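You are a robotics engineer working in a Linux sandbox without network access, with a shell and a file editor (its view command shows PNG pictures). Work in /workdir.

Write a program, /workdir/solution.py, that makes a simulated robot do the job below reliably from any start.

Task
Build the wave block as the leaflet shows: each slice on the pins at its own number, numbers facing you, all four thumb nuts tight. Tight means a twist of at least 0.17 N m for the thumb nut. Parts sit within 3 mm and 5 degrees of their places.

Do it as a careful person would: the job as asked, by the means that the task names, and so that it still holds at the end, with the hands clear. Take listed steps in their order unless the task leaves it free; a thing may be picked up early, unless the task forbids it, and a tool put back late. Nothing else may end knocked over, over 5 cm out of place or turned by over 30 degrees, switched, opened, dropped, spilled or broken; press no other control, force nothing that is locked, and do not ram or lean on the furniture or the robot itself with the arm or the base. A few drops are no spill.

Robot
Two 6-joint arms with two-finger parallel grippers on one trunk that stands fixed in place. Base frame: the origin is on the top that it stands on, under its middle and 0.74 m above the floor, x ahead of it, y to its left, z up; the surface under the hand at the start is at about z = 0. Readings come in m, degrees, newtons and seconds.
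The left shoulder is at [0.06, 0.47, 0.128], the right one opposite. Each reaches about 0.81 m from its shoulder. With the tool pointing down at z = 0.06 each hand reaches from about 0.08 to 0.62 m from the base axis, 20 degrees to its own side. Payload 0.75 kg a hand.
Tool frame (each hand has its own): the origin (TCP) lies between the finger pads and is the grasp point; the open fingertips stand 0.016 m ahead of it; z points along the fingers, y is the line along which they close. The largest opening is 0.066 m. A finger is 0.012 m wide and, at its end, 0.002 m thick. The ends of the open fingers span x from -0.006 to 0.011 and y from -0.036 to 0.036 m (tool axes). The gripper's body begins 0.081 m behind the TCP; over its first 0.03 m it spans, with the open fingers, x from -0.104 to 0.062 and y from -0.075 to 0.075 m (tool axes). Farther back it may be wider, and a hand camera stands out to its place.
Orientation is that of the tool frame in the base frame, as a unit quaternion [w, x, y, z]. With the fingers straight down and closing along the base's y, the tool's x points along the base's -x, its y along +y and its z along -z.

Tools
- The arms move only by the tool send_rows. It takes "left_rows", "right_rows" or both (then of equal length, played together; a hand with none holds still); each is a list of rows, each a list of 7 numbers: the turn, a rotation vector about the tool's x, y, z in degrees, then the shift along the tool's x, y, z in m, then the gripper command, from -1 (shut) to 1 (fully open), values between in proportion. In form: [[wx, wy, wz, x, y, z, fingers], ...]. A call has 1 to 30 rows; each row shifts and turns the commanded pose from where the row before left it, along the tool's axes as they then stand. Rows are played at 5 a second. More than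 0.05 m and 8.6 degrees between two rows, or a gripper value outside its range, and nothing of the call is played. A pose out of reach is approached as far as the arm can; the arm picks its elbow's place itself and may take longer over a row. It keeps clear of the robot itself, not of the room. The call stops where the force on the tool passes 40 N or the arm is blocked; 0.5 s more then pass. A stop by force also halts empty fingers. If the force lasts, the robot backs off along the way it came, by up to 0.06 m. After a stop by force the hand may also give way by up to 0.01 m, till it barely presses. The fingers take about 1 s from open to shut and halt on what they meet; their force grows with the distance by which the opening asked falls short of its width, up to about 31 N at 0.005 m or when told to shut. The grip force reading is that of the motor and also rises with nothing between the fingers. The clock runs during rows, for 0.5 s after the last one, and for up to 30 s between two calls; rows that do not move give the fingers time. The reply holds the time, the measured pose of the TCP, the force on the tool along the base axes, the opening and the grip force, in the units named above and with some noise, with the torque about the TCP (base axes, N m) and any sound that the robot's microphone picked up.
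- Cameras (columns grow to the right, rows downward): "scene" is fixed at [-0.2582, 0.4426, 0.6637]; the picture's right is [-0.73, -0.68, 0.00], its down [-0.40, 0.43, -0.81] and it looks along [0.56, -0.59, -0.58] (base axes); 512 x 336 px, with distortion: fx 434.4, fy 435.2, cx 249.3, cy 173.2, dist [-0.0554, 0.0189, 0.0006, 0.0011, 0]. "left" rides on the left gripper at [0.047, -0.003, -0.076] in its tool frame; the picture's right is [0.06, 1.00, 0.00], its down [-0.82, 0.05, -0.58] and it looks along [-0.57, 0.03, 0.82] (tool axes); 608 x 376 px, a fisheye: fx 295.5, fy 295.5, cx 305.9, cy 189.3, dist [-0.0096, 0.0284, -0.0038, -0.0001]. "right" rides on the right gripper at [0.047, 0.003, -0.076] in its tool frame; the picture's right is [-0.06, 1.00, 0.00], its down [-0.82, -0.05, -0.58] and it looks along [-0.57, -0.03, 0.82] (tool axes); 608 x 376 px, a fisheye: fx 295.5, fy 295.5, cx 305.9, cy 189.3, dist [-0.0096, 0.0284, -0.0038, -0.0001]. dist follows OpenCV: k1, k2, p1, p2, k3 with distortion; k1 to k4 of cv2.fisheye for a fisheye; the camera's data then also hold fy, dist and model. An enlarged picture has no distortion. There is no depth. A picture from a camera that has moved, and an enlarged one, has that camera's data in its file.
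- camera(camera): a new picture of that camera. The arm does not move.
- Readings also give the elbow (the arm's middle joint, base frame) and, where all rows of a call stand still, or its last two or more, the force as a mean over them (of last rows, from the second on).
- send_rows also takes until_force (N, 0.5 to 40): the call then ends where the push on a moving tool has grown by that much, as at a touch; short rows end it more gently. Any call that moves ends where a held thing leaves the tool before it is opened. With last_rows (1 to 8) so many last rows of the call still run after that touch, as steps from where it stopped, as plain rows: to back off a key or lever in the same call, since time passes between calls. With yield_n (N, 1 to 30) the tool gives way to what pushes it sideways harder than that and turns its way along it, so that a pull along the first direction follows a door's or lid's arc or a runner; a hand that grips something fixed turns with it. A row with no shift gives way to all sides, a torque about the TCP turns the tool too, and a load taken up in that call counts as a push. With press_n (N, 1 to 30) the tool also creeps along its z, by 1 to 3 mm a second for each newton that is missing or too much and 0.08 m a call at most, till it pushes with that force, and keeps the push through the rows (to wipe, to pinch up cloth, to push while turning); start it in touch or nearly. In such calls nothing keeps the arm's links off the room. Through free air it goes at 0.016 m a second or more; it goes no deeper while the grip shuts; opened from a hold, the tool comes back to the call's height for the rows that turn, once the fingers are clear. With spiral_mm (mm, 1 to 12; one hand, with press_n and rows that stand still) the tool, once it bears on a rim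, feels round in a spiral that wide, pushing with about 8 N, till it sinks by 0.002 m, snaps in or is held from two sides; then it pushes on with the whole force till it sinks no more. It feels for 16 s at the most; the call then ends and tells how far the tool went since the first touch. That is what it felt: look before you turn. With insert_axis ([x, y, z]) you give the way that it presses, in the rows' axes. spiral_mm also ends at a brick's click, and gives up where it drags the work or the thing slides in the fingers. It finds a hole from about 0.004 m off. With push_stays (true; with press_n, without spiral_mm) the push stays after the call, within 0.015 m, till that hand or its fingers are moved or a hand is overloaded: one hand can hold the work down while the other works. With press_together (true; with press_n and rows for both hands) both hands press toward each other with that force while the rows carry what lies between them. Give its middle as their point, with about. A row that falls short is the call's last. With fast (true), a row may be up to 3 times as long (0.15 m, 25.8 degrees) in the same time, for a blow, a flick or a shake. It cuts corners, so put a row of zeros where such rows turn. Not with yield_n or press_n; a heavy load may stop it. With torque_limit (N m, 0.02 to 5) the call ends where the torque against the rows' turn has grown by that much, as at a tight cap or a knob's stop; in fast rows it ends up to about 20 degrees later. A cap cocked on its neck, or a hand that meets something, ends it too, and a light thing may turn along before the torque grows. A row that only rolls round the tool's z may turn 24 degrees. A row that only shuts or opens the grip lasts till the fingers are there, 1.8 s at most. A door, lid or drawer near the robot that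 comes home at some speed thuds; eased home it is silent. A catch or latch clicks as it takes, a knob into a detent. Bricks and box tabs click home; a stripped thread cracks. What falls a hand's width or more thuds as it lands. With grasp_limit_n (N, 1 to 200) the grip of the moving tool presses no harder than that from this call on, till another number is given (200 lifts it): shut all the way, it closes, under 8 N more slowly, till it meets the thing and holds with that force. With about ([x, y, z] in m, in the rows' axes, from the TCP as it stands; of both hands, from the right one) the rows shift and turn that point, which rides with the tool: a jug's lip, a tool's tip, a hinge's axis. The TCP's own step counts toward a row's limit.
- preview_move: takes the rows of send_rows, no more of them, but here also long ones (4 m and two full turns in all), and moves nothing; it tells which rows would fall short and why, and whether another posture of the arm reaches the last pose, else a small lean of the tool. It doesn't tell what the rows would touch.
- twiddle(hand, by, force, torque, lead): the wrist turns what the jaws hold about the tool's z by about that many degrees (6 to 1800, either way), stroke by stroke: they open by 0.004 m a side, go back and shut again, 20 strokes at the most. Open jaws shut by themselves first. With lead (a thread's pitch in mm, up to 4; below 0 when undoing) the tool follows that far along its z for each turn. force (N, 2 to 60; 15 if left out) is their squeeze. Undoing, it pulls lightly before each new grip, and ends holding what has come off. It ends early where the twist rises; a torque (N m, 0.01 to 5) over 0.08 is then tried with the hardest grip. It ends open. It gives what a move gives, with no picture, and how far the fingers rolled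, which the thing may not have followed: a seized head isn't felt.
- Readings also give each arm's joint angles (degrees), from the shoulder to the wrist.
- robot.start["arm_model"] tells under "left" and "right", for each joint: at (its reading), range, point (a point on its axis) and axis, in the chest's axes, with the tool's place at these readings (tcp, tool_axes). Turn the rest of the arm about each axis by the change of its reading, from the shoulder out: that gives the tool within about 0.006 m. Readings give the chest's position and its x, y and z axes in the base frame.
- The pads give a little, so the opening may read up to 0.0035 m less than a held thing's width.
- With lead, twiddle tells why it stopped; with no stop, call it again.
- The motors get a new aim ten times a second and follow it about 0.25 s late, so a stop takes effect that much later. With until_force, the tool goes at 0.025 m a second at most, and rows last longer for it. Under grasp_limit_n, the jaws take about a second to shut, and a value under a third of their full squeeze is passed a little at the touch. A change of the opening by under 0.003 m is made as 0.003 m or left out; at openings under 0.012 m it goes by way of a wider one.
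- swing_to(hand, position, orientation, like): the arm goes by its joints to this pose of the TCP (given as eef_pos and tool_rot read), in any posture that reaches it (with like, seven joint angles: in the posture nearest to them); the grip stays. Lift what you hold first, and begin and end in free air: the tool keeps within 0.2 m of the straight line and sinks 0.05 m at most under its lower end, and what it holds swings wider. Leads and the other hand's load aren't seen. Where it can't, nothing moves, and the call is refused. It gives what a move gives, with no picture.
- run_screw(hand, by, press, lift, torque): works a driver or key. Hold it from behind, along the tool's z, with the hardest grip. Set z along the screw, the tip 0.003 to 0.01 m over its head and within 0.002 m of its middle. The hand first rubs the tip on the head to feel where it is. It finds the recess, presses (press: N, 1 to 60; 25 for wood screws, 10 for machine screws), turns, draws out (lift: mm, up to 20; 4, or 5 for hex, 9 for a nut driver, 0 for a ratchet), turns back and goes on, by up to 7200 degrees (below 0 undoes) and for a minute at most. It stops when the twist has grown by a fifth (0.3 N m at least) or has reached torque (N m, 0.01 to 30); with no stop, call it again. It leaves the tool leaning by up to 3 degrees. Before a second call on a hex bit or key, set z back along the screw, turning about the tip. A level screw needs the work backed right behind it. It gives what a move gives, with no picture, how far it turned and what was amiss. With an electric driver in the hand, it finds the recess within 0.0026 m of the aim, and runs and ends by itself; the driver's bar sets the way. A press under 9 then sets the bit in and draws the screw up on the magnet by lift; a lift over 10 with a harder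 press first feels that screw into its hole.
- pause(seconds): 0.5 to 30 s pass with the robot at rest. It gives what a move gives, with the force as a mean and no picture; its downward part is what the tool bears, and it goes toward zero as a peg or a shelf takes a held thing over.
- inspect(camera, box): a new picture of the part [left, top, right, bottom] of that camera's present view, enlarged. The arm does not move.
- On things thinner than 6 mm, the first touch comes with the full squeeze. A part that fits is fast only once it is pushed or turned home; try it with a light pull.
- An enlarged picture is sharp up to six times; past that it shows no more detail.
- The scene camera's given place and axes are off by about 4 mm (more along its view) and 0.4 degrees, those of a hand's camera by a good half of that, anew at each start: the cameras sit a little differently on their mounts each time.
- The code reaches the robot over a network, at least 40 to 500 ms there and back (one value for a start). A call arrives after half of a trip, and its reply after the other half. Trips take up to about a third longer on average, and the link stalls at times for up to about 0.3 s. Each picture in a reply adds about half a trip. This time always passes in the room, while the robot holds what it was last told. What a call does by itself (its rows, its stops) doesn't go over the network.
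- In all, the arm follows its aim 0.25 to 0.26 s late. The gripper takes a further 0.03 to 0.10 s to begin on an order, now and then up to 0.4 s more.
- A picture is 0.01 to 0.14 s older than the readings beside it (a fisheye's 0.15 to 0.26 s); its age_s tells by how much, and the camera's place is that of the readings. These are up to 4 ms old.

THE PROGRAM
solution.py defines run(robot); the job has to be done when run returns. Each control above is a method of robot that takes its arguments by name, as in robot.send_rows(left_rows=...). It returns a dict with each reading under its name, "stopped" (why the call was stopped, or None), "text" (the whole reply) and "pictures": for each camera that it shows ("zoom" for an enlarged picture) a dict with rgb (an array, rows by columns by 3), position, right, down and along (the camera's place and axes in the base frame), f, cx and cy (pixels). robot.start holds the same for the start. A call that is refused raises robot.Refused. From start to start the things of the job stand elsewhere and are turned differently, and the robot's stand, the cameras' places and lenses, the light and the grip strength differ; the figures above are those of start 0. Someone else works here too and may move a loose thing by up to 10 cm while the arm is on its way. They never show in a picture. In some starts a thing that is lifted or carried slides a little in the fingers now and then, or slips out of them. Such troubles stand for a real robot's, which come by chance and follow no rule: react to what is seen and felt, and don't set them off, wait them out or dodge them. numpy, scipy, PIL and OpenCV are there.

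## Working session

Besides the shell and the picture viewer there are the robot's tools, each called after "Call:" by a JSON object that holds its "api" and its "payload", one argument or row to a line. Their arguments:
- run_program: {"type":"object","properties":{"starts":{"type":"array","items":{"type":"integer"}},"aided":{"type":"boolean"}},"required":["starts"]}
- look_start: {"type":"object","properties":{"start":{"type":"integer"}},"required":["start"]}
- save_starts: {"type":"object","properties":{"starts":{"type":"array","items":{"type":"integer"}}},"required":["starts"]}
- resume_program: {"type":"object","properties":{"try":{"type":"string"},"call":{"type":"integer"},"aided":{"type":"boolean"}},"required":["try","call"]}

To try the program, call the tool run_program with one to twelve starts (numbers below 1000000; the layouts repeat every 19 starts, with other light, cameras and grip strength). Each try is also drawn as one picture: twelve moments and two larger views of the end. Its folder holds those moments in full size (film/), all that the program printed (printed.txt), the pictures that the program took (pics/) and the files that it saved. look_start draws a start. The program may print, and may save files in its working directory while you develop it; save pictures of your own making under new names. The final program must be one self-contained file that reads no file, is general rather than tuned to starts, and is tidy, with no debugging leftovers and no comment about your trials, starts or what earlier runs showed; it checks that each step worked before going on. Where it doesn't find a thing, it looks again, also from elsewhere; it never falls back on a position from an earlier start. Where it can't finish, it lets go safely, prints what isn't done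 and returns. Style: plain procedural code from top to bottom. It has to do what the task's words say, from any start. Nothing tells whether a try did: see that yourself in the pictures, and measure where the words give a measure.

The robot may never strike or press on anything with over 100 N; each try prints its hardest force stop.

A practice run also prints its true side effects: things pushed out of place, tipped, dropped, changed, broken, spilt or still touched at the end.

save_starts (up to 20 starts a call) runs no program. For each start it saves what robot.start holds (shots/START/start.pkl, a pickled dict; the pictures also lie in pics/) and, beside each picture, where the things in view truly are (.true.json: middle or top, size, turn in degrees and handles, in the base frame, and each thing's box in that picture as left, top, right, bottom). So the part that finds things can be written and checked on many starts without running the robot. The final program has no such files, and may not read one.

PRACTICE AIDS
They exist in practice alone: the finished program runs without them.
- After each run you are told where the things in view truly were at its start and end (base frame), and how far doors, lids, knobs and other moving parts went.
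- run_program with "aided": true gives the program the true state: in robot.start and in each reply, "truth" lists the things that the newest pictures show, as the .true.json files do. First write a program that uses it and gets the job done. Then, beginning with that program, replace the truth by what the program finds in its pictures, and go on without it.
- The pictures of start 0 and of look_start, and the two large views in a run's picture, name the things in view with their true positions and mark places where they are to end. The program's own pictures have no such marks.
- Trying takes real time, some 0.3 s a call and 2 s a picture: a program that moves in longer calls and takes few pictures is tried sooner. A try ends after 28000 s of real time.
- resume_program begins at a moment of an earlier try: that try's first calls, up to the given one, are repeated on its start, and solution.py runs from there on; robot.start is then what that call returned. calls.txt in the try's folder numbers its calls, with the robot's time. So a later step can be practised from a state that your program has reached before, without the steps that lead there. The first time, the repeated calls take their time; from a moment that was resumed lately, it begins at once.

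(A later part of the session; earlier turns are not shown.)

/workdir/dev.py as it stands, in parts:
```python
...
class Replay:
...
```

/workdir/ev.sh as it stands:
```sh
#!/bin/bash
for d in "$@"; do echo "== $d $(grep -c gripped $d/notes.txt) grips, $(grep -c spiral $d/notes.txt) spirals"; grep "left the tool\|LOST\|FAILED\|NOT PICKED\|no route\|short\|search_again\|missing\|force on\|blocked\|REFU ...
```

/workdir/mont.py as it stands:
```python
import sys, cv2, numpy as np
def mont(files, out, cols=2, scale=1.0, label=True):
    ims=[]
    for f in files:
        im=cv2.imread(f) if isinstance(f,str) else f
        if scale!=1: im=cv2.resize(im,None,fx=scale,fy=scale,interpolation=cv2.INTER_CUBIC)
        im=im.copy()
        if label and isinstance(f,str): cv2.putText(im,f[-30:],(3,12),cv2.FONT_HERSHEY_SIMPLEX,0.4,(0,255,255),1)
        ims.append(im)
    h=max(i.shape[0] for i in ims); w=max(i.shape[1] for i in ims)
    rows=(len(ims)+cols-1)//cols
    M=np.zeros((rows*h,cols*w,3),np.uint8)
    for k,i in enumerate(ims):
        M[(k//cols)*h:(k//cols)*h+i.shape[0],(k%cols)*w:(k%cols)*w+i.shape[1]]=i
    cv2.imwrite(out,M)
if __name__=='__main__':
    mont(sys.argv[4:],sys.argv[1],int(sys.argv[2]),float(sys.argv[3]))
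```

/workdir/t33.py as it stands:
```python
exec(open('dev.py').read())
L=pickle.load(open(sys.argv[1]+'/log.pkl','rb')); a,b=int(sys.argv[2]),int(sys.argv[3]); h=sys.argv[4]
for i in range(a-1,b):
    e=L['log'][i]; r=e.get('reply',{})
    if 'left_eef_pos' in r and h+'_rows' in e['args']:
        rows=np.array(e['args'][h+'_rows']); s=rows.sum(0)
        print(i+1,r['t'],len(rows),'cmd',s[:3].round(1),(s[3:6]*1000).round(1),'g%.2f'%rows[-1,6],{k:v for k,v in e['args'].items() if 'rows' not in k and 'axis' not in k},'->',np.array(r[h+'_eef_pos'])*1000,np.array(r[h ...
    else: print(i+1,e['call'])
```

```bash
cd /workdir; N=16 W=170 ./ev.sh runs/030_start{195,196,199,205}; awk '/checkpoint spacer1/{f=1} f' runs/030_start197/notes.txt | grep -v settle | cut -c1-200 | head -80
```

```text
== runs/030_start195 33 grips, 2 spirals
[56] found {'slice': 12, 'spacer': 2, 'bar': 2, 'nut': 4} [9, 9]
[56] missing {'slice': 0, 'spacer': 0, 'bar': 0, 'nut': 0} [[ 0.26  0.36]
[356] stopped: stopped in row 6 (right hand): the held thing left the tool
[356] FAILED a spacer [(0.0, [0.346, -0.079, 0.124])]
[358] LOST a spacer [ 0.35 -0.05  0.1 ] 0
[367] search_again [ 0.35 -0.05] False 4 [('a spacer', 0, [0.352, -0.064], 0.89)]
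[367] missing {'spacer': 0} [[ 0.26  0.43]
[434] NOT PICKED a bar True
[443] search_again [ 0.12 -0.06] False 4 [('a bar', 0, [0.097, -0.017], 0.95)]
[458] stopped: stopped in row 8 (right hand): the held thing left the tool
[458] FAILED a bar [(0.0136, [0.124, 0.107, 0.115]), (0.0, [0.133, -0.194, 0.116])]
[460] LOST a bar [ 0.13 -0.04  0.1 ] 0
[471] search_again [ 0.13 -0.04] False 4 [('a bar', 0, [0.128, -0.031], 0.95)]
[471] missing {'bar': 0} [[ 0.26  0.43]
[488] stopped: stopped in row 5 (right hand): the held thing left the tool
[488] FAILED a bar [(0.0139, [0.138, 0.104, 0.089]), (0.0, [0.146, -0.195, 0.093])]
== runs/030_start196 27 grips, 2 spirals
[56] found {'slice': 12, 'spacer': 2, 'bar': 2, 'nut': 4} [9, 9]
[56] missing {'slice': 0, 'spacer': 0, 'bar': 0, 'nut': 0} [[ 0.25  0.37]
[476] FAILED a nut [(0.0191, [0.226, 0.043, 0.071])]
[481] stopped: stopped in row 4 (left hand): the force on the tool passed its limit at 48 N 
[486] stopped: stopped in row 3 (left hand): the force on the tool passed its limit at 52 N 
[491] stopped: stopped in row 3 (left hand): the force on the tool passed its limit at 60 N 
[492] LOST a nut [0.15 0.24 0.01] 0
[501] search_again [0.15 0.24] False 4 [('a nut', 0, [0.149, 0.243], 0.79)]
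[501] missing {'nut': 0} [[ 0.26  0.43]
== runs/030_start199 31 grips, 1 spirals
[56] found {'slice': 12, 'spacer': 2, 'bar': 2, 'nut': 4} [9, 9]
[56] missing {'slice': 0, 'spacer': 0, 'bar': 0, 'nut': 0} [[ 0.25  0.36]
[255] short right hand : row 7 (row 7: the arm is stretched; short by 0.003 m and 0.0 degrees) right joints allow a turn about the tool's z of: [70.0, -270.0] chest p
[256] short right hand : row 1 (row 1: the arm is stretched; short by 0.013 m and 6.0 degrees) right joints allow a turn about the tool's z of: [70.0, -270.0] chest p
[256] FAILED slice 8 [(0.043, [0.59, -0.431, 0.221])]
[533] stopped: stopped in row 6 (left hand): the held thing left the tool
[533] FAILED a nut [(0.0, [0.184, 0.01, 0.071])]
[535] LOST a nut [0.18 0.01 0.05] 0
[545] search_again [0.18 0.01] False 4 []
[545] search_again [0.18 0.01] True 4 []
[545] missing {'nut': 1} [[ 0.25  0.37]
[554] search_again [0.25 0.37] False 4 []
[554] search_again [0.25 0.37] True 4 []
[562] search_again [0.25 0.44] False 4 []
[562] search_again [0.25 0.44] True 4 []
[570] search_again [0.62 0.45] False 4 []
== runs/030_start205 31 grips, 4 spirals
[56] found {'slice': 12, 'spacer': 2, 'bar': 2, 'nut': 4} [9, 9]
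[56] missing {'slice': 0, 'spacer': 0, 'bar': 0, 'nut': 0} [[ 0.26  0.36]
[393] NOT PICKED a spacer True
[401] search_again [ 0.48 -0.27] False 4 [('a spacer', 0, [0.469, -0.351], 0.93)]
[503] stopped: stopped in row 10 (left hand): the held thing left the tool
[514] search_again [0.25 0.01] False 4 []
[514] search_again [0.25 0.01] True 4 []
[514] missing {'nut': 1} [[ 0.26  0.37]
[522] search_again [0.26 0.37] False 4 []
[522] search_again [0.26 0.37] True 4 [('a nut', 0, [0.005, 0.209], 0.61)]
[522] no route left [0.2  0.33 0.2 ] [-0.02  0.18  0.2 ]
[529] search_again [0.   0.21] False 3 [('a nut', 1, [0.017, 0.209], 0.74)]
[405] checkpoint spacer1
[405] plan a bar [ 0.36 -0.17] cost 10.04 seat [ 0.24 -0.19] [('left', -12, 0, 14), ('right', -12, 0, 14)]
[408]   refit a bar [ 0.54 -0.86 -1.94] -0.13 0.86 155 166
[408]   refit a bar [ 0.01 -2.38 -1.69] -0.09 0.88 127 127
[410]   refit a bar [-0.08  2.27 -1.61] -0.11 0.82 166 166
[410]   refit a bar [ 0.38  2.38 -1.43] -0.15 0.89 128 128
[414]   refit a bar [-0.65 -0.25 -0.51] -0.03 0.81 126 127
[417]   refit a bar [-0.42  0.34 -1.48] 0.01 0.85 126 126
[420] gripped a bar left 13.70 14.00 [-0.23  1.62 -1.51 -0.27  0.22 -0.14]
[420] gripped a bar right 13.70 14.00 [-0.47 -0.24 -0.48 -0.15  0.08  0.07]
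[421] stopped: stopped in row 8 (left hand): the held thing left the tool; the commanded pose is now the measured one
[421] FAILED a bar [(0.0, [0.326, -0.023, 0.136]), (0.0137, [0.337, -0.326, 0.135])]
[421] checkpoint failed
[423] LOST a bar [ 0.33 -0.17  0.11] 0
[433]   again a bar 0.97 4 [-0.85  0.29  0.33]
[433] search_again [ 0.33 -0.17] False 4 [('a bar', 0, [0.333, -0.192], 0.94)]
[433] checkpoint again
[433] missing {'bar': 0} [[ 0.08 -0.6 ]
 [ 0.26  0.32]
 [ 0.67 -0.61]
 [ 0.27  0.45]
 [ 0.67  0.39]
 [ 0.62  0.45]]
[433] plan a bar [ 0.33 -0.19] cost inf
[433] plan a bar [ 0.4  -0.16] cost 7.12 seat [ 0.24 -0.19] [('left', -25, 0, 14), ('right', 0, 0, 14)]
[436]   refit a bar [ 0.06 -0.9  -1.18] 0.18 0.80 117 166
[436]   refit a bar [ 0.15 -2.62 -1.72] 0.26 0.84 127 129
[438]   refit a bar [ 0.75  2.83 -1.11] -0.11 0.85 130 166
[438]   refit a bar [ 0.65  2.81 -1.36] -0.13 0.90 116 123
[442]   refit a bar [-0.13 -0.47 -0.89] 0.01 0.84 126 125
[445]   refit a bar [-0.09  0.3  -1.3 ] 0.01 0.86 80 80
[448] gripped a bar left 13.70 14.00 [-0.76  1.14  0.14 -0.33 -0.14  0.14]
[448] gripped a bar right 13.70 14.00 [-0.05 -0.68  0.01  0.37 -0.07  0.29]
[449] stopped: stopped in row 5 (left hand): the held thing left the tool; the commanded pose is now the measured one
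[449] FAILED a bar [(0.0, [0.389, -0.006, 0.089]), (0.0137, [0.389, -0.31, 0.083])]
[449] checkpoint failed
[451] LOST a bar [ 0.39 -0.16  0.06] 0
[461]   again a bar 0.92 4 [ 0.07 -0.7  -0.36]
[461] search_again [ 0.39 -0.16] False 4 [('a bar', 0, [0.388, -0.167], 0.95)]
[461] checkpoint again
[461] missing {'bar': 0} [[ 0.26  0.32]
 [ 0.67 -0.61]
 [ 0.08 -0.6 ]
 [ 0.67  0.39]
 [ 0.27  0.45]
 [ 0.62  0.45]]
[461] plan a bar [ 0.33 -0.19] cost inf
[461] plan a bar [ 0.39 -0.17] cost 11.23 seat [ 0.24 -0.19] [('left', -12, 0, 14), ('right', -25, 0, 14)]
[464]   refit a bar [-0.64 -2.1  -0.77] 0.07 0.79 125 166
[464]   refit a bar [-0.52 -2.46 -1.58] 0.09 0.88 128 131
[466]   refit a bar [ 0.22  2.27 -1.6 ] -0.16 0.82 138 166
[466]   refit a bar [ 0.27  2.23 -1.1 ] -0.15 0.83 127 127
[470]   refit a bar [-0.13 -0.25 -0.96] -0.03 0.82 127 127
[474]   refit a bar [ 0.12  0.62 -1.32] -0.03 0.84 126 120
[476] gripped a bar left 13.70 14.00 [ 1.47 -0.13 -0.17 -0.1   0.26 -0.07]
[476] gripped a bar right 13.70 14.00 [ 0.38  0.3   0.23 -0.16 -0.02  0.04]
[478]   hold [ 0.   -1.06 -0.52 -0.01  0.37 -0.15] 0.76 119 [0 0 0]
[478]   plate [ 1.08 -1.06  0.62 -0.22  0.02 -0.14] 0.55 499
[479]   hold [ 0.19  0.22  0.12  0.49  0.17 -0.29] 0.77 116 [0 0 0]
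[479]   plate [ 0.12  0.02  0.08 -0.37  0.04 -0.08] 0.62 410
[480]   off [ -7.33  -2.51 -28.57   0.28   0.05  -0.05] [-13.96   2.41 -26.65  -0.25  -0.41   0.03]
[481]   off [ -7.8   -0.07 -27.65  -0.04  -0.27  -0.01] [-11.95  -0.71 -23.84   0.03  -0.39  -0.2 ]
[482]   enter [-4.22 -0.2  -2.    1.9 ] [-5.13  1.    3.3   2.2 ]
[483]   down [-1.23  0.4  -0.4   4.4 ] [-0.95 -4.5  -6.9  19.7 ]
[484]   hold [-0.05  1.62  2.09  0.6   0.04  0.41] 0.70 100 [0 0 0]
[485]   hold [-0.19 -0.86  0.58  0.11  0.08 -0.07] 0.75 105 [0 0 0]
[486]   eased [-0.5  1.4 -3.2] [ 1.2 -1.9  2.7]
[490]   plate [ 1.04 -0.04  0.15  0.05 -0.03  0.03] 0.58 778
[490]   seated a bar [ 0.39 -0.69 -0.73  0.41 -0.23  0.19] 0.71 108
[491]   plate [-0.48  0.04 -1.08 -0.18  0.25  0.02] 0.63 744
[491]   seated a bar [ 0.15 -0.58  0.18 -0.01  0.64 -0.06] 0.81 125
[491] checkpoint bar0
[491] plan a bar [ 0.33 -0.19] cost inf
[491] plan a bar [ 0.33 -0.19] cost inf
[491] slide inf None
[500]   again a bar 0.93 4 [ 0.39 -0.01 -1.37]
[500] search_again [ 0.33 -0.19] False 4 [('a bar', 0, [0.334, -0.191], 0.95)]
[500] checkpoint again
[500] plan a bar [ 0.33 -0.19] cost inf
[500] plan a bar [ 0.33 -0.19] cost inf
```

View /workdir/runs/030_start197/film.png

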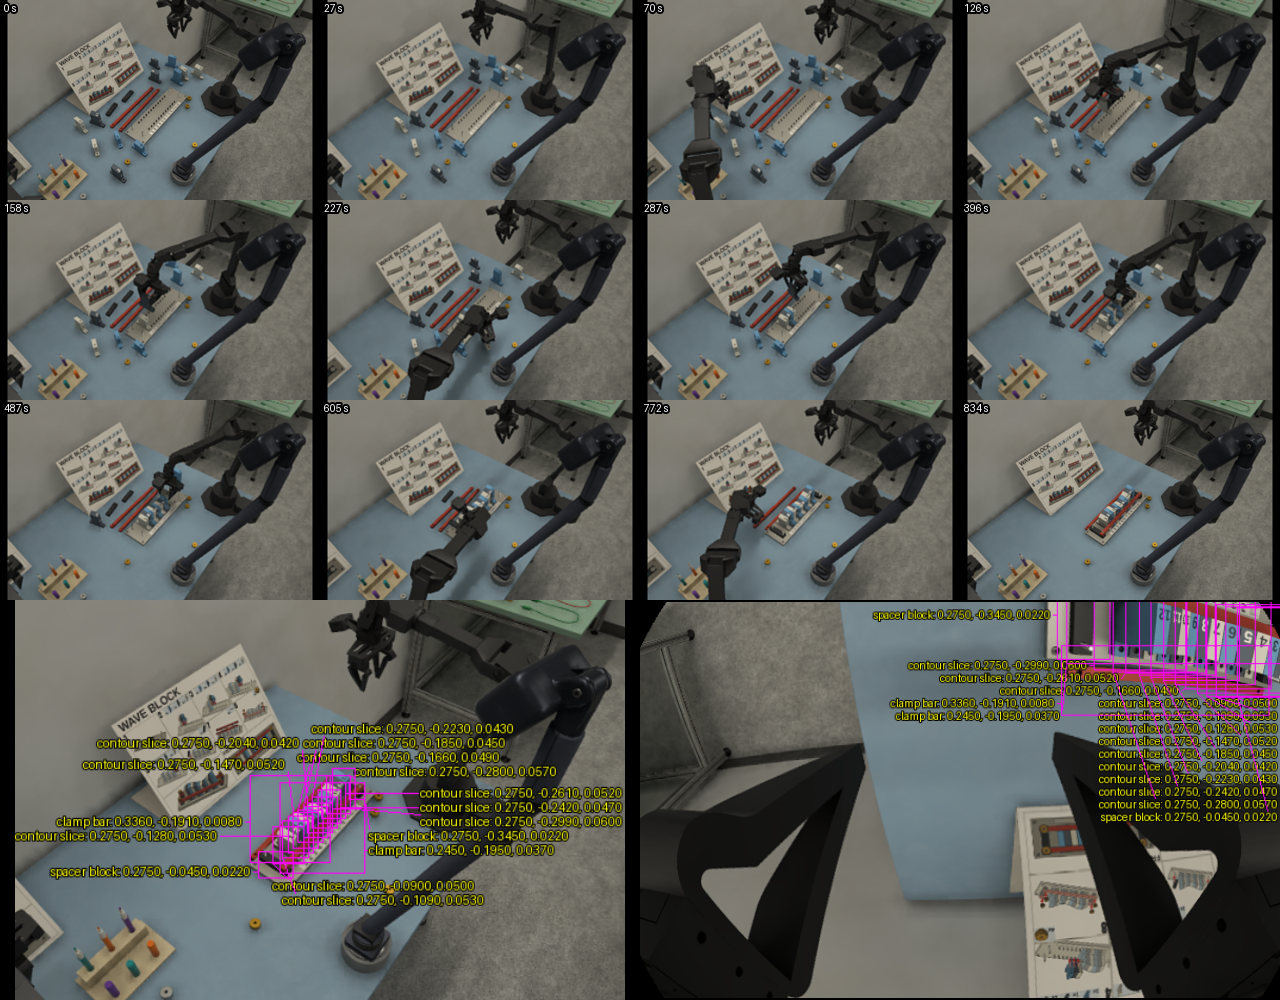

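```bash
cd /workdir; python3 - <<'E'
exec(open('dev.py').read())
ims=[]
for d,c in (('runs/030_start197',423),('runs/030_start197',451),('runs/030_start195',460),('runs/030_start195',490)):
    R=Replay(d); e=R.log[c-1]; print(d,c,e['call'],e['args'], [ (R.log[i]['reply']['left_finger_gap'],R.log[i]['reply']['right_finger_gap']) for i in (c-3,c-2)])
    im=cv2.imread(e['file']); ims.append(cv2.resize(im,None,fx=1.3,fy=1.3,interpolation=cv2.INTER_CUBIC))
h=min(i.shape[0] for i in ims); w=min(i.shape[1] for i in ims); ims=[cv2.resize(i,(w,h)) for i in ims]
cv2.imwrite('v/m.png',np.vstack([np.hstack(ims[:2]),np.hstack(ims[2:])]))
E
grep -c "held thing left" runs/02[4-9]*/notes.txt runs/030*/notes.txt | grep -v ":0"; grep "LOST" runs/0[12]*/notes.txt runs/030*/notes.txt | cut -c1-90
```

```text
runs/030_start197 423 camera {'camera': 'scene'} [(0.0, 0.0137), (0.0, 0.0137)]
runs/030_start197 451 camera {'camera': 'scene'} [(0.0, 0.0137), (0.0, 0.0137)]
runs/030_start195 460 camera {'camera': 'scene'} [(0.0136, 0.0), (0.0136, 0.0)]
runs/030_start195 490 camera {'camera': 'scene'} [(0.0139, 0.0), (0.0139, 0.0)]
runs/026_start179/notes.txt:1
runs/026_start182/notes.txt:1
runs/029_start184/notes.txt:9
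runs/030_start195/notes.txt:3
runs/030_start197/notes.txt:2
runs/030_start199/notes.txt:1
runs/030_start205/notes.txt:1
runs/015_start0/notes.txt:[55] LOST a nut [0.2  0.01 0.05] [0] 0
runs/018_start0/notes.txt:[302] LOST a nut [ 0.17 -0.29  0.13] [0] 0
runs/019_start108/notes.txt:[550] LOST a bar [ 0.3  -0.15  0.04] [0, 0] 0
runs/019_start109/notes.txt:[525] LOST a bar [ 0.38 -0.03  0.13] [0] 0
runs/019_start97/notes.txt:[395] LOST a spacer [0.47 0.   0.14] [0] 0
runs/019_start97/notes.txt:[445] LOST a bar [ 0.36 -0.13  0.07] [0, 0] 0
runs/019_start97/notes.txt:[681] LOST a nut [ 0.14 -0.36  0.12] [0] 0
runs/021_start123/notes.txt:[544] LOST a nut [ 0.24 -0.48  0.11] 0
runs/022_start123/notes.txt:[594] LOST a nut [ 0.2  -0.34  0.04] 0
runs/022_start123/notes.txt:[845] LOST a nut [ 0.16 -0.03  0.07] 0
runs/022_start136/notes.txt:[889] LOST a nut [0.15 0.01 0.04] 0
runs/022_start137/notes.txt:[518] LOST a nut [0.17 0.01 0.04] 0
runs/022_start142/notes.txt:[367] LOST a spacer [ 0.46 -0.06  0.04] 0
runs/026_start179/notes.txt:[554] LOST a nut [0.24 0.01 0.09] 0
runs/026_start182/notes.txt:[507] LOST a bar [ 0.36 -0.19  0.07] 0
runs/030_start195/notes.txt:[358] LOST a spacer [ 0.35 -0.05  0.1 ] 0
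runs/030_start195/notes.txt:[460] LOST a bar [ 0.13 -0.04  0.1 ] 0
runs/030_start195/notes.txt:[490] LOST a bar [ 0.14 -0.04  0.07] 0
runs/030_start196/notes.txt:[492] LOST a nut [0.15 0.24 0.01] 0
runs/030_start197/notes.txt:[423] LOST a bar [ 0.33 -0.17  0.11] 0
runs/030_start197/notes.txt:[451] LOST a bar [ 0.39 -0.16  0.06] 0
runs/030_start199/notes.txt:[535] LOST a nut [0.18 0.01 0.05] 0
```

View /workdir/v/m.png

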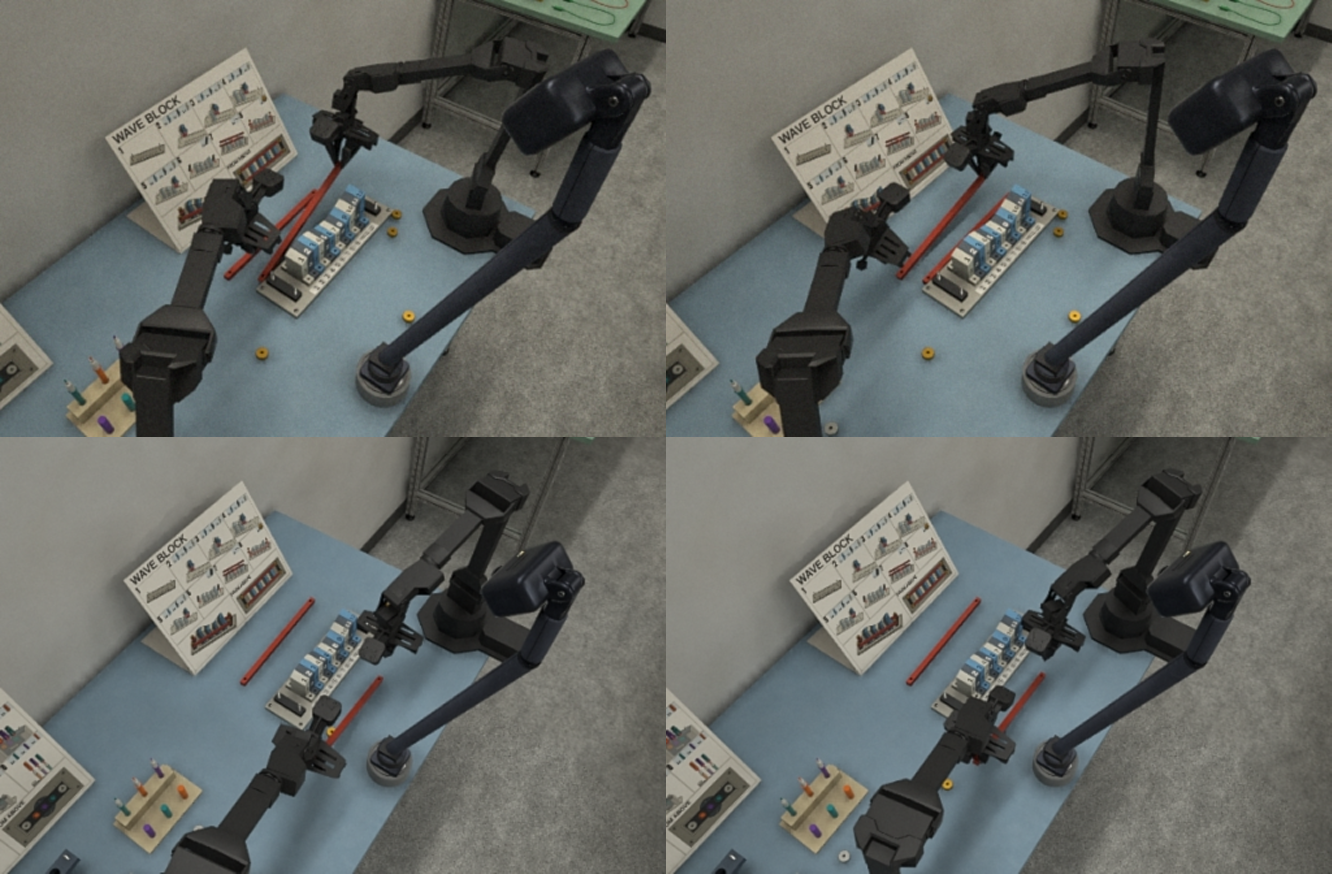

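```bash
cd /workdir; awk -F'[][]' '$2>=466 && $2<=503' runs/030_start196/notes.txt | cut -c1-170; python3 t33.py runs/030_start196 474 492 left | cut -c1-200; grep -B6 -A3 "passed its limit" runs/030_start195/notes.txt | cut -c1-170; sed -n 80,200p src/40_arm.py
```

```text
[467]   hold [ 2.53 -5.27  1.39  6.09  1.48 -0.  ] 0.61 64 [-0.01  0.    0.  ]
[467]   plate [ 0.42  0.62 -0.51  0.07  0.06 -0.12] 0.62 382
[468]   off [ -2.63   0.32 -16.44   0.17   0.34   0.21]
[469]   off [ -1.74   0.46 -11.62  -0.04   0.21   0.13]
[470]   enter [-3.67  0.5  -1.9   8.1 ]
[471]   spiral 756.20 tool went since the first touch: [-0.0068, 0.0024, -0.0053] chest position:
[474]   pulled -0.14 [ 2.86 15.23 -4.2 ] [-10.47  23.51 -14.93] [ 2.6 -7.3 -2.1] 0.02
[475]   pulled 1.35 [ 2.86 15.23 -4.2 ] [-10.47  23.51 -14.93] [-1.4  1.3 -5.2] 0.02
[476] FAILED a nut [(0.0191, [0.226, 0.043, 0.071])]
[476] checkpoint failed
[479]   hold [-1.88  4.05  8.18 -4.14 -3.8   0.01] 0.86 51 [0 0 0]
[481] stopped: stopped in row 4 (left hand): the force on the tool passed its limit at 48 N (the readings are from after the stop); the commanded pose is now the mea
[484]   hold [-0.08  0.62  0.62  0.78 -0.12 -0.  ] 0.87 51 [0 0 0]
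[486] stopped: stopped in row 3 (left hand): the force on the tool passed its limit at 52 N (the readings are from after the stop); the commanded pose is now the mea
[489]   hold [0.01 0.36 0.04 0.25 0.06 0.  ] 0.87 50 [0 0 0]
[491] stopped: stopped in row 3 (left hand): the force on the tool passed its limit at 60 N (the readings are from after the stop); the commanded pose is now the mea
[492] LOST a nut [0.15 0.24 0.01] 0
[501] search_again [0.15 0.24] False 4 [('a nut', 0, [0.149, 0.243], 0.79)]
[501] checkpoint again
[501] missing {'nut': 0} [[ 0.26  0.43]
[501] plan a nut [0.15 0.24] cost 0.41 seat [0.25 0.01] [('left', 0, 0, 24)]
[503]   refit a nut [ 0.17 -1.16  0.66] -0.24 0.74 78 80
474 761.3 2 cmd [ 1.8  2.1 -4. ] [ 19.   -6.3 -13.1] g-1.00 {} -> [229.8  35.2  46. ] [ 2.6 -7.3 -2.1] [-0.22 -0.1  -0.06] 19.1 24.0 
475 762.8 4 cmd [-0.1  0.1  0. ] [ 1.6  1.1 -4.9] g-1.00 {} -> [228.3  38.2  47.5] [-1.4  1.3 -5.2] [-0.23 -0.06 -0.02] 19.1 24.1 
476 764.8 7 cmd [ 2.   0.8 -0.4] [  2.   -8.3 -25.2] g-1.00 {} -> [222.3  43.   69.9] [ 0.4  0.  -5.1] [-0.23 -0.11 -0.04] 19.1 24.4 
477 765.7 1 cmd [0. 0. 0.] [0. 0. 0.] g-1.00 {} -> [222.1  42.7  70.9] [ 1.1 -1.  -5. ] [-0.21 -0.13 -0.03] 19.1 23.4 
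478 769.6 16 cmd [  3.1 -10.7 -64.5] [201.2 -91.1  46.2] g-1.00 {} -> [145.7 250.7  36.6] [ 0.5 -1.8  4.6] [ 0.19  0.09 -0.09] 19.1 24.2 
479 camera
480 771.5 5 cmd [ 1.2  4.6 -0.8] [-8.4  0.3 18.7] g-1.00 {} -> [147.9 245.   18. ] [-5.1 10.5 12.8] [ 0.13 -0.22  0.07] 19.1 24.1 
481 772.9 4 cmd [-0.   0.7  0.2] [ 6.   0.6 13.1] g-1.00 {} -> [148.  244.9  18. ] [-0.9  1.   7.1] [ 0.03 -0.17  0.  ] 19.1 24.1 stopped in row 4 (left hand): 
482 773.7 1 cmd [0. 0. 0.] [0. 0. 0.] g-1.00 {} -> [148.  244.9  18.1] [-0.1  0.2  3.5] [-0.01 -0.14  0.  ] 19.1 23.9 
483 775.6 6 cmd [0.2 1.3 0.2] [ 3.9 -1.8 -3.5] g-1.00 {} -> [145.8 245.9  23.8] [ 0.5 -0.2  3.9] [ 0.23  0.09 -0.04] 19.1 24.3 
484 camera
485 777.1 3 cmd [ 0.5 -1.3 -0.1] [-1.7  1.6  9.3] g-1.00 {} -> [146.8 244.6  18.2] [-2.4  6.8 32.3] [0.88 0.09 0.05] 19.1 23.6 
486 778.2 4 cmd [-0.2  0.   0.4] [ 0.7  0.4 10.8] g-1.00 {} -> [146.9 244.7  18.4] [-1.1  0.5  5.8] [ 0.05 -0.19  0.01] 19.1 23.7 stopped in row 3 (left hand): 
487 779.0 1 cmd [0. 0. 0.] [0. 0. 0.] g-1.00 {} -> [146.9 244.7  18.5] [-0.3  0.9  2.9] [-0.07 -0.17  0.  ] 19.1 23.8 
488 780.9 6 cmd [-0.1  1.1  0.4] [ 3.  -0.9 -2.6] g-1.00 {} -> [145.8 244.5  22.8] [ 0.5 -1.2  3. ] [0.2  0.17 0.03] 19.1 23.7 
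489 camera
490 782.4 3 cmd [-0.1 -0.8 -0.3] [-0.6  1.7  8.2] g-1.00 {} -> [146.8 244.2  18.2] [-2.3  5.1 27.6] [ 0.77  0.02 -0.01] 19.1 24.1 
491 783.6 4 cmd [-0.2  0.   0.4] [ 0.8  0.9 10.7] g-1.00 {} -> [146.9 244.3  18.4] [-0.1  1.4  7.6] [ 0.04 -0.21  0.04] 19.1 23.9 stopped in row 3 (left hand): 
492 camera
[576]    settle 0 [ 1.98  0.25 -0.09] 0.31
[578]   hold [-0.07  0.06  0.5  -0.6   0.26  0.  ] 0.84 53 [0 0 0]
[578]   plate [ 0.8  -1.79 -0.22  0.22  0.01 -0.11] 0.58 144
[579]   off [ -1.11   0.49 -16.03  -0.01  -0.15  -0.03]
[580]   off [ -0.54  -0.05 -10.57  -0.28   0.17  -0.17]
[581]   enter [ 0.39  2.4   6.7  11.1 ]
[582] stopped: stopped in row 3 (right hand): the force on the tool passed its limit at 40 N (the readings are from after the stop); the commanded pose is now the me
[582]   spiral 876.10 tool went since the first touch: [-0.0006, -0.0012, -0.0022] chest position
[585]   pulled 1.72 [ 1.57  1.13 -0.51] [0.76 0.96 6.42] [ -2.7  -3.2 -19. ] 0.02
[585] checkpoint threaded

def aims_along(arm, path):
    aims = []
    for before, joints in zip([arm["joints"]] + path, path):
        arm["heading"] = np.clip((joints - before) / 0.1, -1, 1)
        aims.append(aim_for(arm, joints))
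    return aims


def take_reply(job, reply, hands):
    """Keep a move's readings; returns why it stopped, or None."""
    take_readings(job, reply)
    for hand in hands:
        if reply["stopped"]:
            lose_aim(job["arms"][hand])
        elif hand + " hand out of reach" in reply["text"]:
            note('short', reply['text'][reply['text'].find(hand + " hand out of reach"):][:200].replace('\n',' '))
            job["arms"][hand]["aim known"] = False
    return reply["stopped"]


def play(job, paths, still=0, free=True, **options):
    """Lead each hand that has a path through its joint angles; returns why it stopped, or None."""
    arms = [job["arms"][hand] for hand in paths]
    rows = {arm["hand"]: [] for arm in arms}
    for aims in zip(*(aims_along(arm, paths[arm["hand"]]) for arm in arms)):
        sizes = [apart(arm["aim"], aim) for arm, aim in zip(arms, aims)]
        count = max(int(max(shift / ROW_SHIFT, angle / ROW_TURN)) + 1 for shift, angle in sizes)
        for arm, aim in zip(arms, aims):
            rows[arm["hand"]] += rows_between(arm["aim"], aim, arm["grip"], count)
            arm["aim"] = aim
    for arm in arms:
        rows[arm["hand"]] += [[0.0] * 6 + [float(arm["grip"])]] * still
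    for first in range(0, len(rows[arms[0]["hand"]]), ROWS_PER_CALL):
        batch = {hand + "_rows": part[first:first + ROWS_PER_CALL] for hand, part in rows.items()}
        stop = take_reply(job, job["robot"].send_rows(**batch, **options), paths)
        if stop:
            return stop
    for arm in arms if free else ():
        miss = paths[arm["hand"]][-1] - arm["joints"]
        if arm["aim known"] and np.abs(miss).max() < 3.0:
            arm["bias"] = np.clip(arm["bias"] + 0.5 * np.clip(miss, -1.0, 1.0), -3.0, 3.0)
        else:
            arm.update({"aim": aim_for(arm, arm["joints"]), "aim known": True})
    return None


def lose_aim(arm):
    """After a stop or a call that has led the hand by itself, its aim is only roughly known till its next free move."""
    arm.update({"heading": np.zeros(6), "aim known": False})
    arm["aim"] = aim_for(arm, arm["joints"])


def joint_line(arm, start, end, shift=0.04, angle=7.0):
    """Evenly spaced joint angles after start and up to end, about one row apart."""
    poses = [arm_points(arm, start + (end - start) * share)[2] for share in np.linspace(0, 1, 7)]
    sizes = np.array([apart(first, second) for first, second in zip(poses, poses[1:])])
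    count = int(6 * (sizes / [shift, angle]).max()) + 1
    return [start + (end - start) * (index + 1) / count for index in range(count)]


def blend(start, end, share):
    step = step_of(inverse(start) @ end)
    return start @ pose_of(step * share)


def straight_line(arm, end, count):
    """Joint angles along a straight way of the tool to this pose, or None if the arm can't follow it."""
    path = [joints_for(arm, blend(arm["pose"], end, (index + 1) / count), -3.0) for index in range(count)]
    if any(joints is None for joints in path) or np.abs(np.diff([arm["joints"]] + path, axis=0)).max() > 60:
        return None
    return path


def glide(job, goals, pace=0.012, **options):
    """Move the hands straight to their goals, by about pace (m) a row; returns why they stopped, or None."""
    arms = [job["arms"][hand] for hand in goals]
    sizes = [apart(arm["pose"], goals[arm["hand"]]) for arm in arms]
    count = max(int(max(shift / pace, angle / 5.0)) + 1 for shift, angle in sizes)
    paths = {arm["hand"]: straight_line(arm, goals[arm["hand"]], count) for arm in arms}
    if any(path is None for path in paths.values()):
        return "out of reach"
    return play(job, paths, **options)


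def settle(job, goals, shift=0.0006, angle=0.4, tries=4):
    """Nudge the hands till they are at their goals or one bears on something; returns whether they are there."""
    pairs = [(job["arms"][hand], goal) for hand, goal in goals.items()]
    for attempt in range(tries + 1):
        sizes = [apart(arm["pose"], goal) for arm, goal in pairs]
        note('   settle', attempt, *[(job["arms"][hand]["pose"][:3,3]-goal[:3,3])*1000 for hand, goal in goals.items()], sizes[0][1])
        if all(size[0] < shift and size[1] < angle for size in sizes):
            return True
        bearing = any(arm["force"][2] > BEYOND_FRICTION and arm["pose"][2, 3] > goal[2, 3] for arm, goal in pairs)
        if attempt == tries or bearing or glide(job, goals, still=1):
            return False


def grip_for(gap):
    return float(np.clip(2 * gap / FULL_GAP - 1, -1, 1))


def set_gap(job, hands, gap):
    """Open or shut the fingers where they are; a gap of 0 grips with the whole force."""
    for hand in hands:
        job["arms"][hand]["grip"] = grip_for(gap)
    take_reply(job, job["robot"].send_rows(**{hand + "_rows": [[0.0] * 6 + [grip_for(gap)]] for hand in hands}), hands)


def roll(job, hand, degrees, gap, pace, x=0.0, **options):
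    """Set the fingers, then roll the tool by pace degrees a row about its z, or about a line this far along its x.

    Returns why it stopped, or None.
    """
    arm = job["arms"][hand]
    arm["grip"], count = grip_for(gap), int(abs(degrees) / pace - 1e-6) + 1
    step = upright(x, 0, 0, degrees / count) @ frame((-x, 0, 0))
    arm["aim"] = arm["aim"] @ np.linalg.matrix_power(step, count)
    row = [0.0, 0.0, float(degrees / count), *map(float, step[:3, 3]), arm["grip"]]
    rows = [[0.0] * 6 + [arm["grip"]]] + [row] * count
    return take_reply(job, job["robot"].send_rows(**{hand + "_rows": rows}, **options), [hand])
```

```bash
cd /workdir; awk -F'[][]' '$2>=525' runs/030_start199/notes.txt | grep -v "settle\|twist\|stroke \|back \|refit\|again a\|checkpoint\|^ \[" | cut -c1-150 | head -60;  awk -F'[][]' '$2>=492' runs/030_start205/notes.txt | grep -v "settle\|twist\|stroke \|back \|again a\|checkpoint\|^ \[" | cut -c1-150 | head -40; sed -n 150,245p src/45_room.py
```

```text
[532] gripped a nut left 21.40 24.00 [ 0.39 -0.35  0.76  0.25 -0.17  0.34]
[533] stopped: stopped in row 6 (left hand): the held thing left the tool; the commanded pose is now the measured one
[533] FAILED a nut [(0.0, [0.184, 0.01, 0.071])]
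[535] LOST a nut [0.18 0.01 0.05] 0
[545] search_again [0.18 0.01] False 4 []
[545] search_again [0.18 0.01] True 4 []
[545] missing {'nut': 1} [[ 0.25  0.37]
[554] search_again [0.25 0.37] False 4 []
[554] search_again [0.25 0.37] True 4 []
[562] search_again [0.25 0.44] False 4 []
[562] search_again [0.25 0.44] True 4 []
[570] search_again [0.62 0.45] False 4 []
[570] search_again [0.62 0.45] True 4 []
[579] search_again [0.67 0.42] False 4 []
[579] search_again [0.67 0.42] True 4 []
[588] search_again [0.1  0.08] False 4 [('a nut', 1, [0.154, 0.042], 0.66)]
[588] plan a nut [0.15 0.04] cost 6.91 table [ 0.16 -0.01] [('left', 0, 0, 24)]
[591] NOT PICKED a nut True
[600] search_again [0.15 0.04] False 4 [('a nut', 1, [0.145, 0.023], 0.62)]
[600] plan a nut [0.14 0.02] cost 3.26 tip [0.12 0.02] [('left', -45, 0, 24)]
[603] NOT PICKED a nut True
[612] search_again [0.14 0.02] False 4 [('a nut', 1, [0.151, 0.042], 0.61)]
[612] plan a nut [0.15 0.04] cost 7.49 table [ 0.4  -0.01] [('right', 12, 0, 24)]
[614] NOT PICKED a nut True
[624] search_again [0.15 0.04] False 4 [('a nut', 1, [0.145, 0.022], 0.62)]
[624] plan a nut [0.14 0.02] cost 3.47 tip [0.12 0.02] [('left', 45, 0, 24)]
[627] NOT PICKED a nut True
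[636] search_again [0.14 0.02] False 4 []
[636] search_again [0.14 0.02] True 4 []
[636] plan a nut [0.16 0.12] cost 0.41 seat [0.25 0.01] [('left', 0, 0, 24)]
[646] gripped a nut left 23.00 24.00 [ 0.27 -0.03  0.53  0.33  0.05  0.21]
[651]   hold [-0.02  0.67  0.35  1.62  0.12 -0.02] 0.79 60 [0 0 0]
[651]   plate [ 1.78  0.17 -0.4   0.28  0.18  0.02] 0.57 387
[652]   off [  0.09   0.14 -16.56   0.05   0.21  -0.04]
[653]   off [ -1.16   0.17 -11.72   0.07  -0.26  -0.08]
[654]   enter [-1.3  2.5 -3.9 13.6]
[656]   pulled 2.69 [ 1.94  1.33 -0.64] [1.73 0.49 6.66] [  0.9   3.6 -14.3] 0.02
[690] stopped: stopped in row 7 (left hand): the torque grew by the amount asked; the commanded pose is now the measured one
[700]   plate [ 1.52  0.26 -0.31  0.26 -0.08  0.01] 0.56 475
[700]   seated a nut [-0.52 -0.18  1.61  0.4  -0.86  0.26] 0.64 80
[700] plan a nut [ 0.22 -0.5 ] cost 5.81 table [0.14 0.02] [('right', 12, 0, 24)]
[711] gripped a nut right 22.90 24.00 [-0.99  0.37 -1.04 -0.08 -0.08 -0.57]
[714]   hold [ 0.28 -0.18 -0.37 -0.04 -0.61 -0.  ] 0.80 57 [0 0 0]
[716] put a nut [-1.15  1.63  0.78] [-0.5  1.5  5.6]
[717] plan a nut [ 0.2  -0.34] cost 1.95 seat [ 0.31 -0.29] [('right', 0, 0, 24)]
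[724] gripped a nut right 22.90 24.00 [-0.35 -0.37 -1.23  0.02 -0.31 -0.14]
[727]   hold [ 0.12 -0.49  1.03 -1.73 -0.36 -0.  ] 0.86 59 [0 0 0]
[727]   plate [ 0.57 -1.61  0.07 -0.08 -0.35 -0.1 ] 0.61 148
[728]   off [  0.13   1.35 -14.1   -0.12  -0.09  -0.2 ]
[729]   off [  0.75   0.16 -10.93  -0.25   0.2   -0.04]
[730]   enter [-2.25 -1.7  -2.1  15.2 ]
[732]   pulled 1.98 [-0.4  -0.41 -2.8 ] [-0.11 -0.68  3.54] [  1.9   2.  -16.4] 0.02
[836] stopped: stopped in row 4 (right hand): the torque grew by the amount asked; the commanded pose is now the measured one
[847]   plate [ 0.42 -1.83 -0.75  0.13 -0.48  0.15] 0.63 409
[847]   seated a nut [-0.27 -0.16  0.25 -0.02  0.32 -0.27] 0.78 80
[847] plan a nut [0.14 0.02] cost 0.62 seat [0.31 0.01] [('left', 0, 0, 24)]
[858] gripped a nut left 21.40 24.00 [-0.44  1.26  0.04 -0.17 -0.05 -0.02]
[863]   hold [-0.29  0.05  0.72  0.63  0.3   0.01] 0.81 54 [0 0 0]
[863]   plate [ 1.99 -0.44 -1.   -0.22  0.36  0.16] 0.70 149
[864]   off [  0.7   -0.98 -16.28   0.16   0.2    0.01]
[492]   hold [-0.29  0.01  0.44  0.05  0.6   0.  ] 0.72 54 [0 0 0]
[494] put a nut [-0.09  0.68  1.06] [-0.6  5.8  8.8]
[495] plan a nut [0.14 0.02] cost 0.56 seat [0.25 0.  ] [('left', 0, 0, 24)]
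[497]   refit a nut [ 0.6  -0.44  0.37] -0.36 0.59 79 79
[500]   refit a nut [-0.53 -0.07  0.65] -0.57 0.77 78 78
[502] gripped a nut left 23.10 24.00 [ 0.24  1.18 -1.05 -0.43 -0.1  -0.12]
[503] stopped: stopped in row 10 (left hand): the held thing left the tool; the commanded pose is now the measured one
[506]   plate [ 1.33 -0.04 -0.21  0.22  0.51 -0.  ] 0.66 613
[506]   on stud [-0.9   0.06  2.49] 0.34 80
[514] search_again [0.25 0.01] False 4 []
[514] search_again [0.25 0.01] True 4 []
[514] missing {'nut': 1} [[ 0.26  0.37]
[522] search_again [0.26 0.37] False 4 []
[522] search_again [0.26 0.37] True 4 [('a nut', 0, [0.005, 0.209], 0.61)]
[522] no route left [0.2  0.33 0.2 ] [-0.02  0.18  0.2 ]
[529] search_again [0.   0.21] False 3 [('a nut', 1, [0.017, 0.209], 0.74)]
[529] plan a nut [0.02 0.21] cost 6.68 table [ 0.16 -0.01] [('left', 0, 0, 24)]
[531]   refit a nut [-1.5  -0.82  0.48] -0.00 0.78 93 93
[535]   refit a nut [-0.08 -0.54  0.5 ] 0.00 0.72 93 93
[537] gripped a nut left 21.20 24.00 [-0.84  0.87 -0.33 -0.09 -0.21 -0.05]
[540]   hold [ 0.03  0.01 -0.15  0.08 -0.28  0.  ] 0.83 58 [0 0 0]
[542] put a nut [-0.72  0.76 -0.29] [ 0.5 -0.3 13.7]
[543] plan a nut [ 0.16 -0.01] cost 2.96 tip [0.12 0.02] [('left', -45, 0, 24)]
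[545]   refit a nut [-0.78 -0.01  0.03] -0.00 0.71 80 80
[549]   refit a nut [-0.55 -0.47 -1.05] 0.00 0.67 77 77
[550] gripped a nut left 21.40 24.00 [ 0.85 -0.29  0.11 -0.01  0.08  0.1 ]
[553]   hold [ 0.63 -0.15 -0.14 -0.11 -0.1   0.01] 0.87 53 [0 0 0]
[555] put a nut [ 0.45 -2.05  1.67] [1.4 1.3 7.8]
[556] plan a nut [0.12 0.02] cost 6.54 table [0.16 0.02] [('left', 25, 0, 24)]
[558]   refit a nut [1.51 1.38 0.46] 0.02 0.77 74 73
[562]   refit a nut [-1.16 -0.35  0.79] 0.00 0.80 64 66
[565] gripped a nut left 22.70 24.00 [-0.66  0.94  1.4  -0.39  0.04  0.06]
[567]   hold [-0.03 -0.32  0.58  0.41  0.02  0.  ] 0.80 48 [0 0 0]
[569] put a nut [-0.35 -0.26  1.19] [ 2.5 -9.4 12.4]
[570] plan a nut [0.16 0.02] cost 0.51 seat [0.25 0.  ] [('left', 0, 0, 24)]
[572]   refit a nut [-0.46 -0.4   0.56] 0.39 0.82 79 79
[575]   refit a nut [ 0.04 -0.24  0.59] -0.06 0.73 79 79
[577] gripped a nut left 21.20 24.00 [-0.45 -0.27 -2.19  0.25 -0.38  0.35]
[581]   hold [-0.39  0.56  0.84  1.23  0.31  0.  ] 0.81 55 [0 0 0]
[581]   plate [ 1.87 -0.44  0.61  0.02  0.23 -0.15] 0.57 328
        room, low = clearances(job, [raised(pose, -depth) for depth in depths], skin, bodies)
        heights.append(pose[2, 3] - depths[np.cumprod((room[1:] > TRAVEL_ROOM + 0.003) & (low[1:] > floor)).sum()])
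    steps = np.arange(len(poses))
    heights = np.max(heights - 0.025 * np.maximum(np.abs(steps - steps[:, None]) - 1, 0), axis=1)
    sunk = [joints_for(arm, raised(pose, min(height - pose[2, 3], 0)), -2.0) for pose, height in zip(poses, heights)]
    if any(joints is None for joints in sunk) or path_room(job, arm, sunk, skin, bodies)[0].min() < TRAVEL_ROOM - 0.003:
        return up, across, down
    legs = []
    for leg, top in ((up, sunk[0]), (down, sunk[-1])):
        lower = [joints for joints in leg[1:] if tool_at(arm, joints)[2, 3] < tool_at(arm, top)[2, 3] - 0.004]
        legs.append(leg[:1] + lower + [top])
    if all(is_clear_leg(job, arm, leg, skin, bodies) for leg in legs):
        return legs[0], sunk, legs[1]
    return up, across, down


def find_route(job, arm, goal):
    """A clear way to the goal in three legs of joint angles: up, across and down; or None."""
    skin, bodies = load_skin(job, arm), obstacles_for(job, arm)
    ends, home = [arm["pose"], goal], joints_for(arm, home_of(arm))
    safe = TRAVEL_HEIGHT if np.linalg.norm((goal - arm["pose"])[:2, 3]) > 0.06 else TRAVEL_ROOM
    choices = [(safe, [0.0], [], TRAVEL_ROOM)]
    for need in (TRAVEL_ROOM, TRAVEL_ROOM / 2):
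        choices += [(safe, BACKS, [], need), (safe, BACKS, [home], need), (TRAVEL_ROOM, BACKS, [], need)]
    for floor, backs, detour, need in choices:
        lowest = [max(end[2, 3], end[2, 3] + floor + 0.001 - carry(end, skin)[:, 2].min()) for end in ends]
        for height in np.arange(min(lowest), 0.37, 0.02):
            up, down = (way_out(job, arm, end, height, backs, need, skin, bodies) for end in ends)
            if up is None or down is None:
                continue
            across = [up[-1]]
            for joints in detour + [down[-1]]:
                across += joint_line(arm, across[-1], joints)
            room, low = path_room(job, arm, across, skin, bodies)
            if room.min() >= need and low.min() >= floor:
                if arm["held"] and arm["held"]["kind"] in ("nut", "spacer"):
                    up, across, down = sunk_route(job, arm, up, across, down, skin, bodies)
                return up[1:], across[1:], down[-2::-1]
    return None


def back_off(job, arm):
    """Take a hand that has no way straight up to the roomiest place nearby; returns whether it has moved."""
    skin, bodies = load_skin(job, arm), obstacles_for(job, arm)
    if way_out(job, arm, arm["pose"], max(arm["pose"][2, 3], 0.2), BACKS, TRAVEL_ROOM / 2, skin, bodies):
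        return False
    ends = [frame((x, y, z)) @ arm["pose"] for z in (0.07, 0.02) for x in (0, -0.06, 0.06) for y in (0, -0.06, 0.06)]
    for index in np.argsort(-clearances(job, ends, skin, bodies)[0], kind="stable"):
        path = straight_line(arm, ends[index], 6)
        if path and is_clear_leg(job, arm, [arm["joints"]] + path, skin, bodies):
            note('backing off', arm['hand'], (ends[index] - arm['pose'])[:3, 3])
            return not play(job, {arm["hand"]: path}, still=1)
    return False


def travel(job, hand, goal, careful=False):
    """Take the hand to a pose over whatever is in the way; returns why it didn't get there, or None."""
    arm = job["arms"][hand]
    route = find_route(job, arm, goal)
    if route is None and back_off(job, arm):
        route = find_route(job, arm, goal)
    if route is None:
        note('no route', hand, arm['pose'][:3,3], goal[:3,3])
        return "no clear way"
    up, across, down = route
    path = up + up[-1:] + across
    if careful and down:
        stop = play(job, {hand: path}, still=1)
        if stop or not settle(job, {hand: tool_at(arm, path[-1])}, 0.002, 1.0) and is_astray(arm, path[-1]):
            return stop or "fell short"
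        path = down
    elif down:
        path += across[-1:] + down
    stop = play(job, {hand: path}, still=1)
    if not stop and is_astray(arm, path[-1]) and apart(arm["pose"], goal)[0] < 0.03:
        stop = glide(job, {hand: goal}, still=1)
    return stop or ("fell short" if is_astray(arm, path[-1]) else None)


def is_astray(arm, joints):
    shift, angle = apart(arm["pose"], tool_at(arm, joints))
    return shift > 0.02 or angle > 6


def rise(job, hand, by):
    """Lift the hand straight up; returns why it stopped, or None."""
    arm = job["arms"][hand]
    path = way_up(arm, arm["pose"], arm["pose"][2, 3] + by)
    return play(job, {hand: path[1:]}, still=2) if path else "out of reach"


def make_way_for(job, hand):
    """Send the other hand home, out of this one's way."""
    for arm in job["arms"].values():
        if arm["hand"] != hand and apart(arm["pose"], home_of(arm))[0] > 0.05:
            travel(job, arm["hand"], home_of(arm))
```

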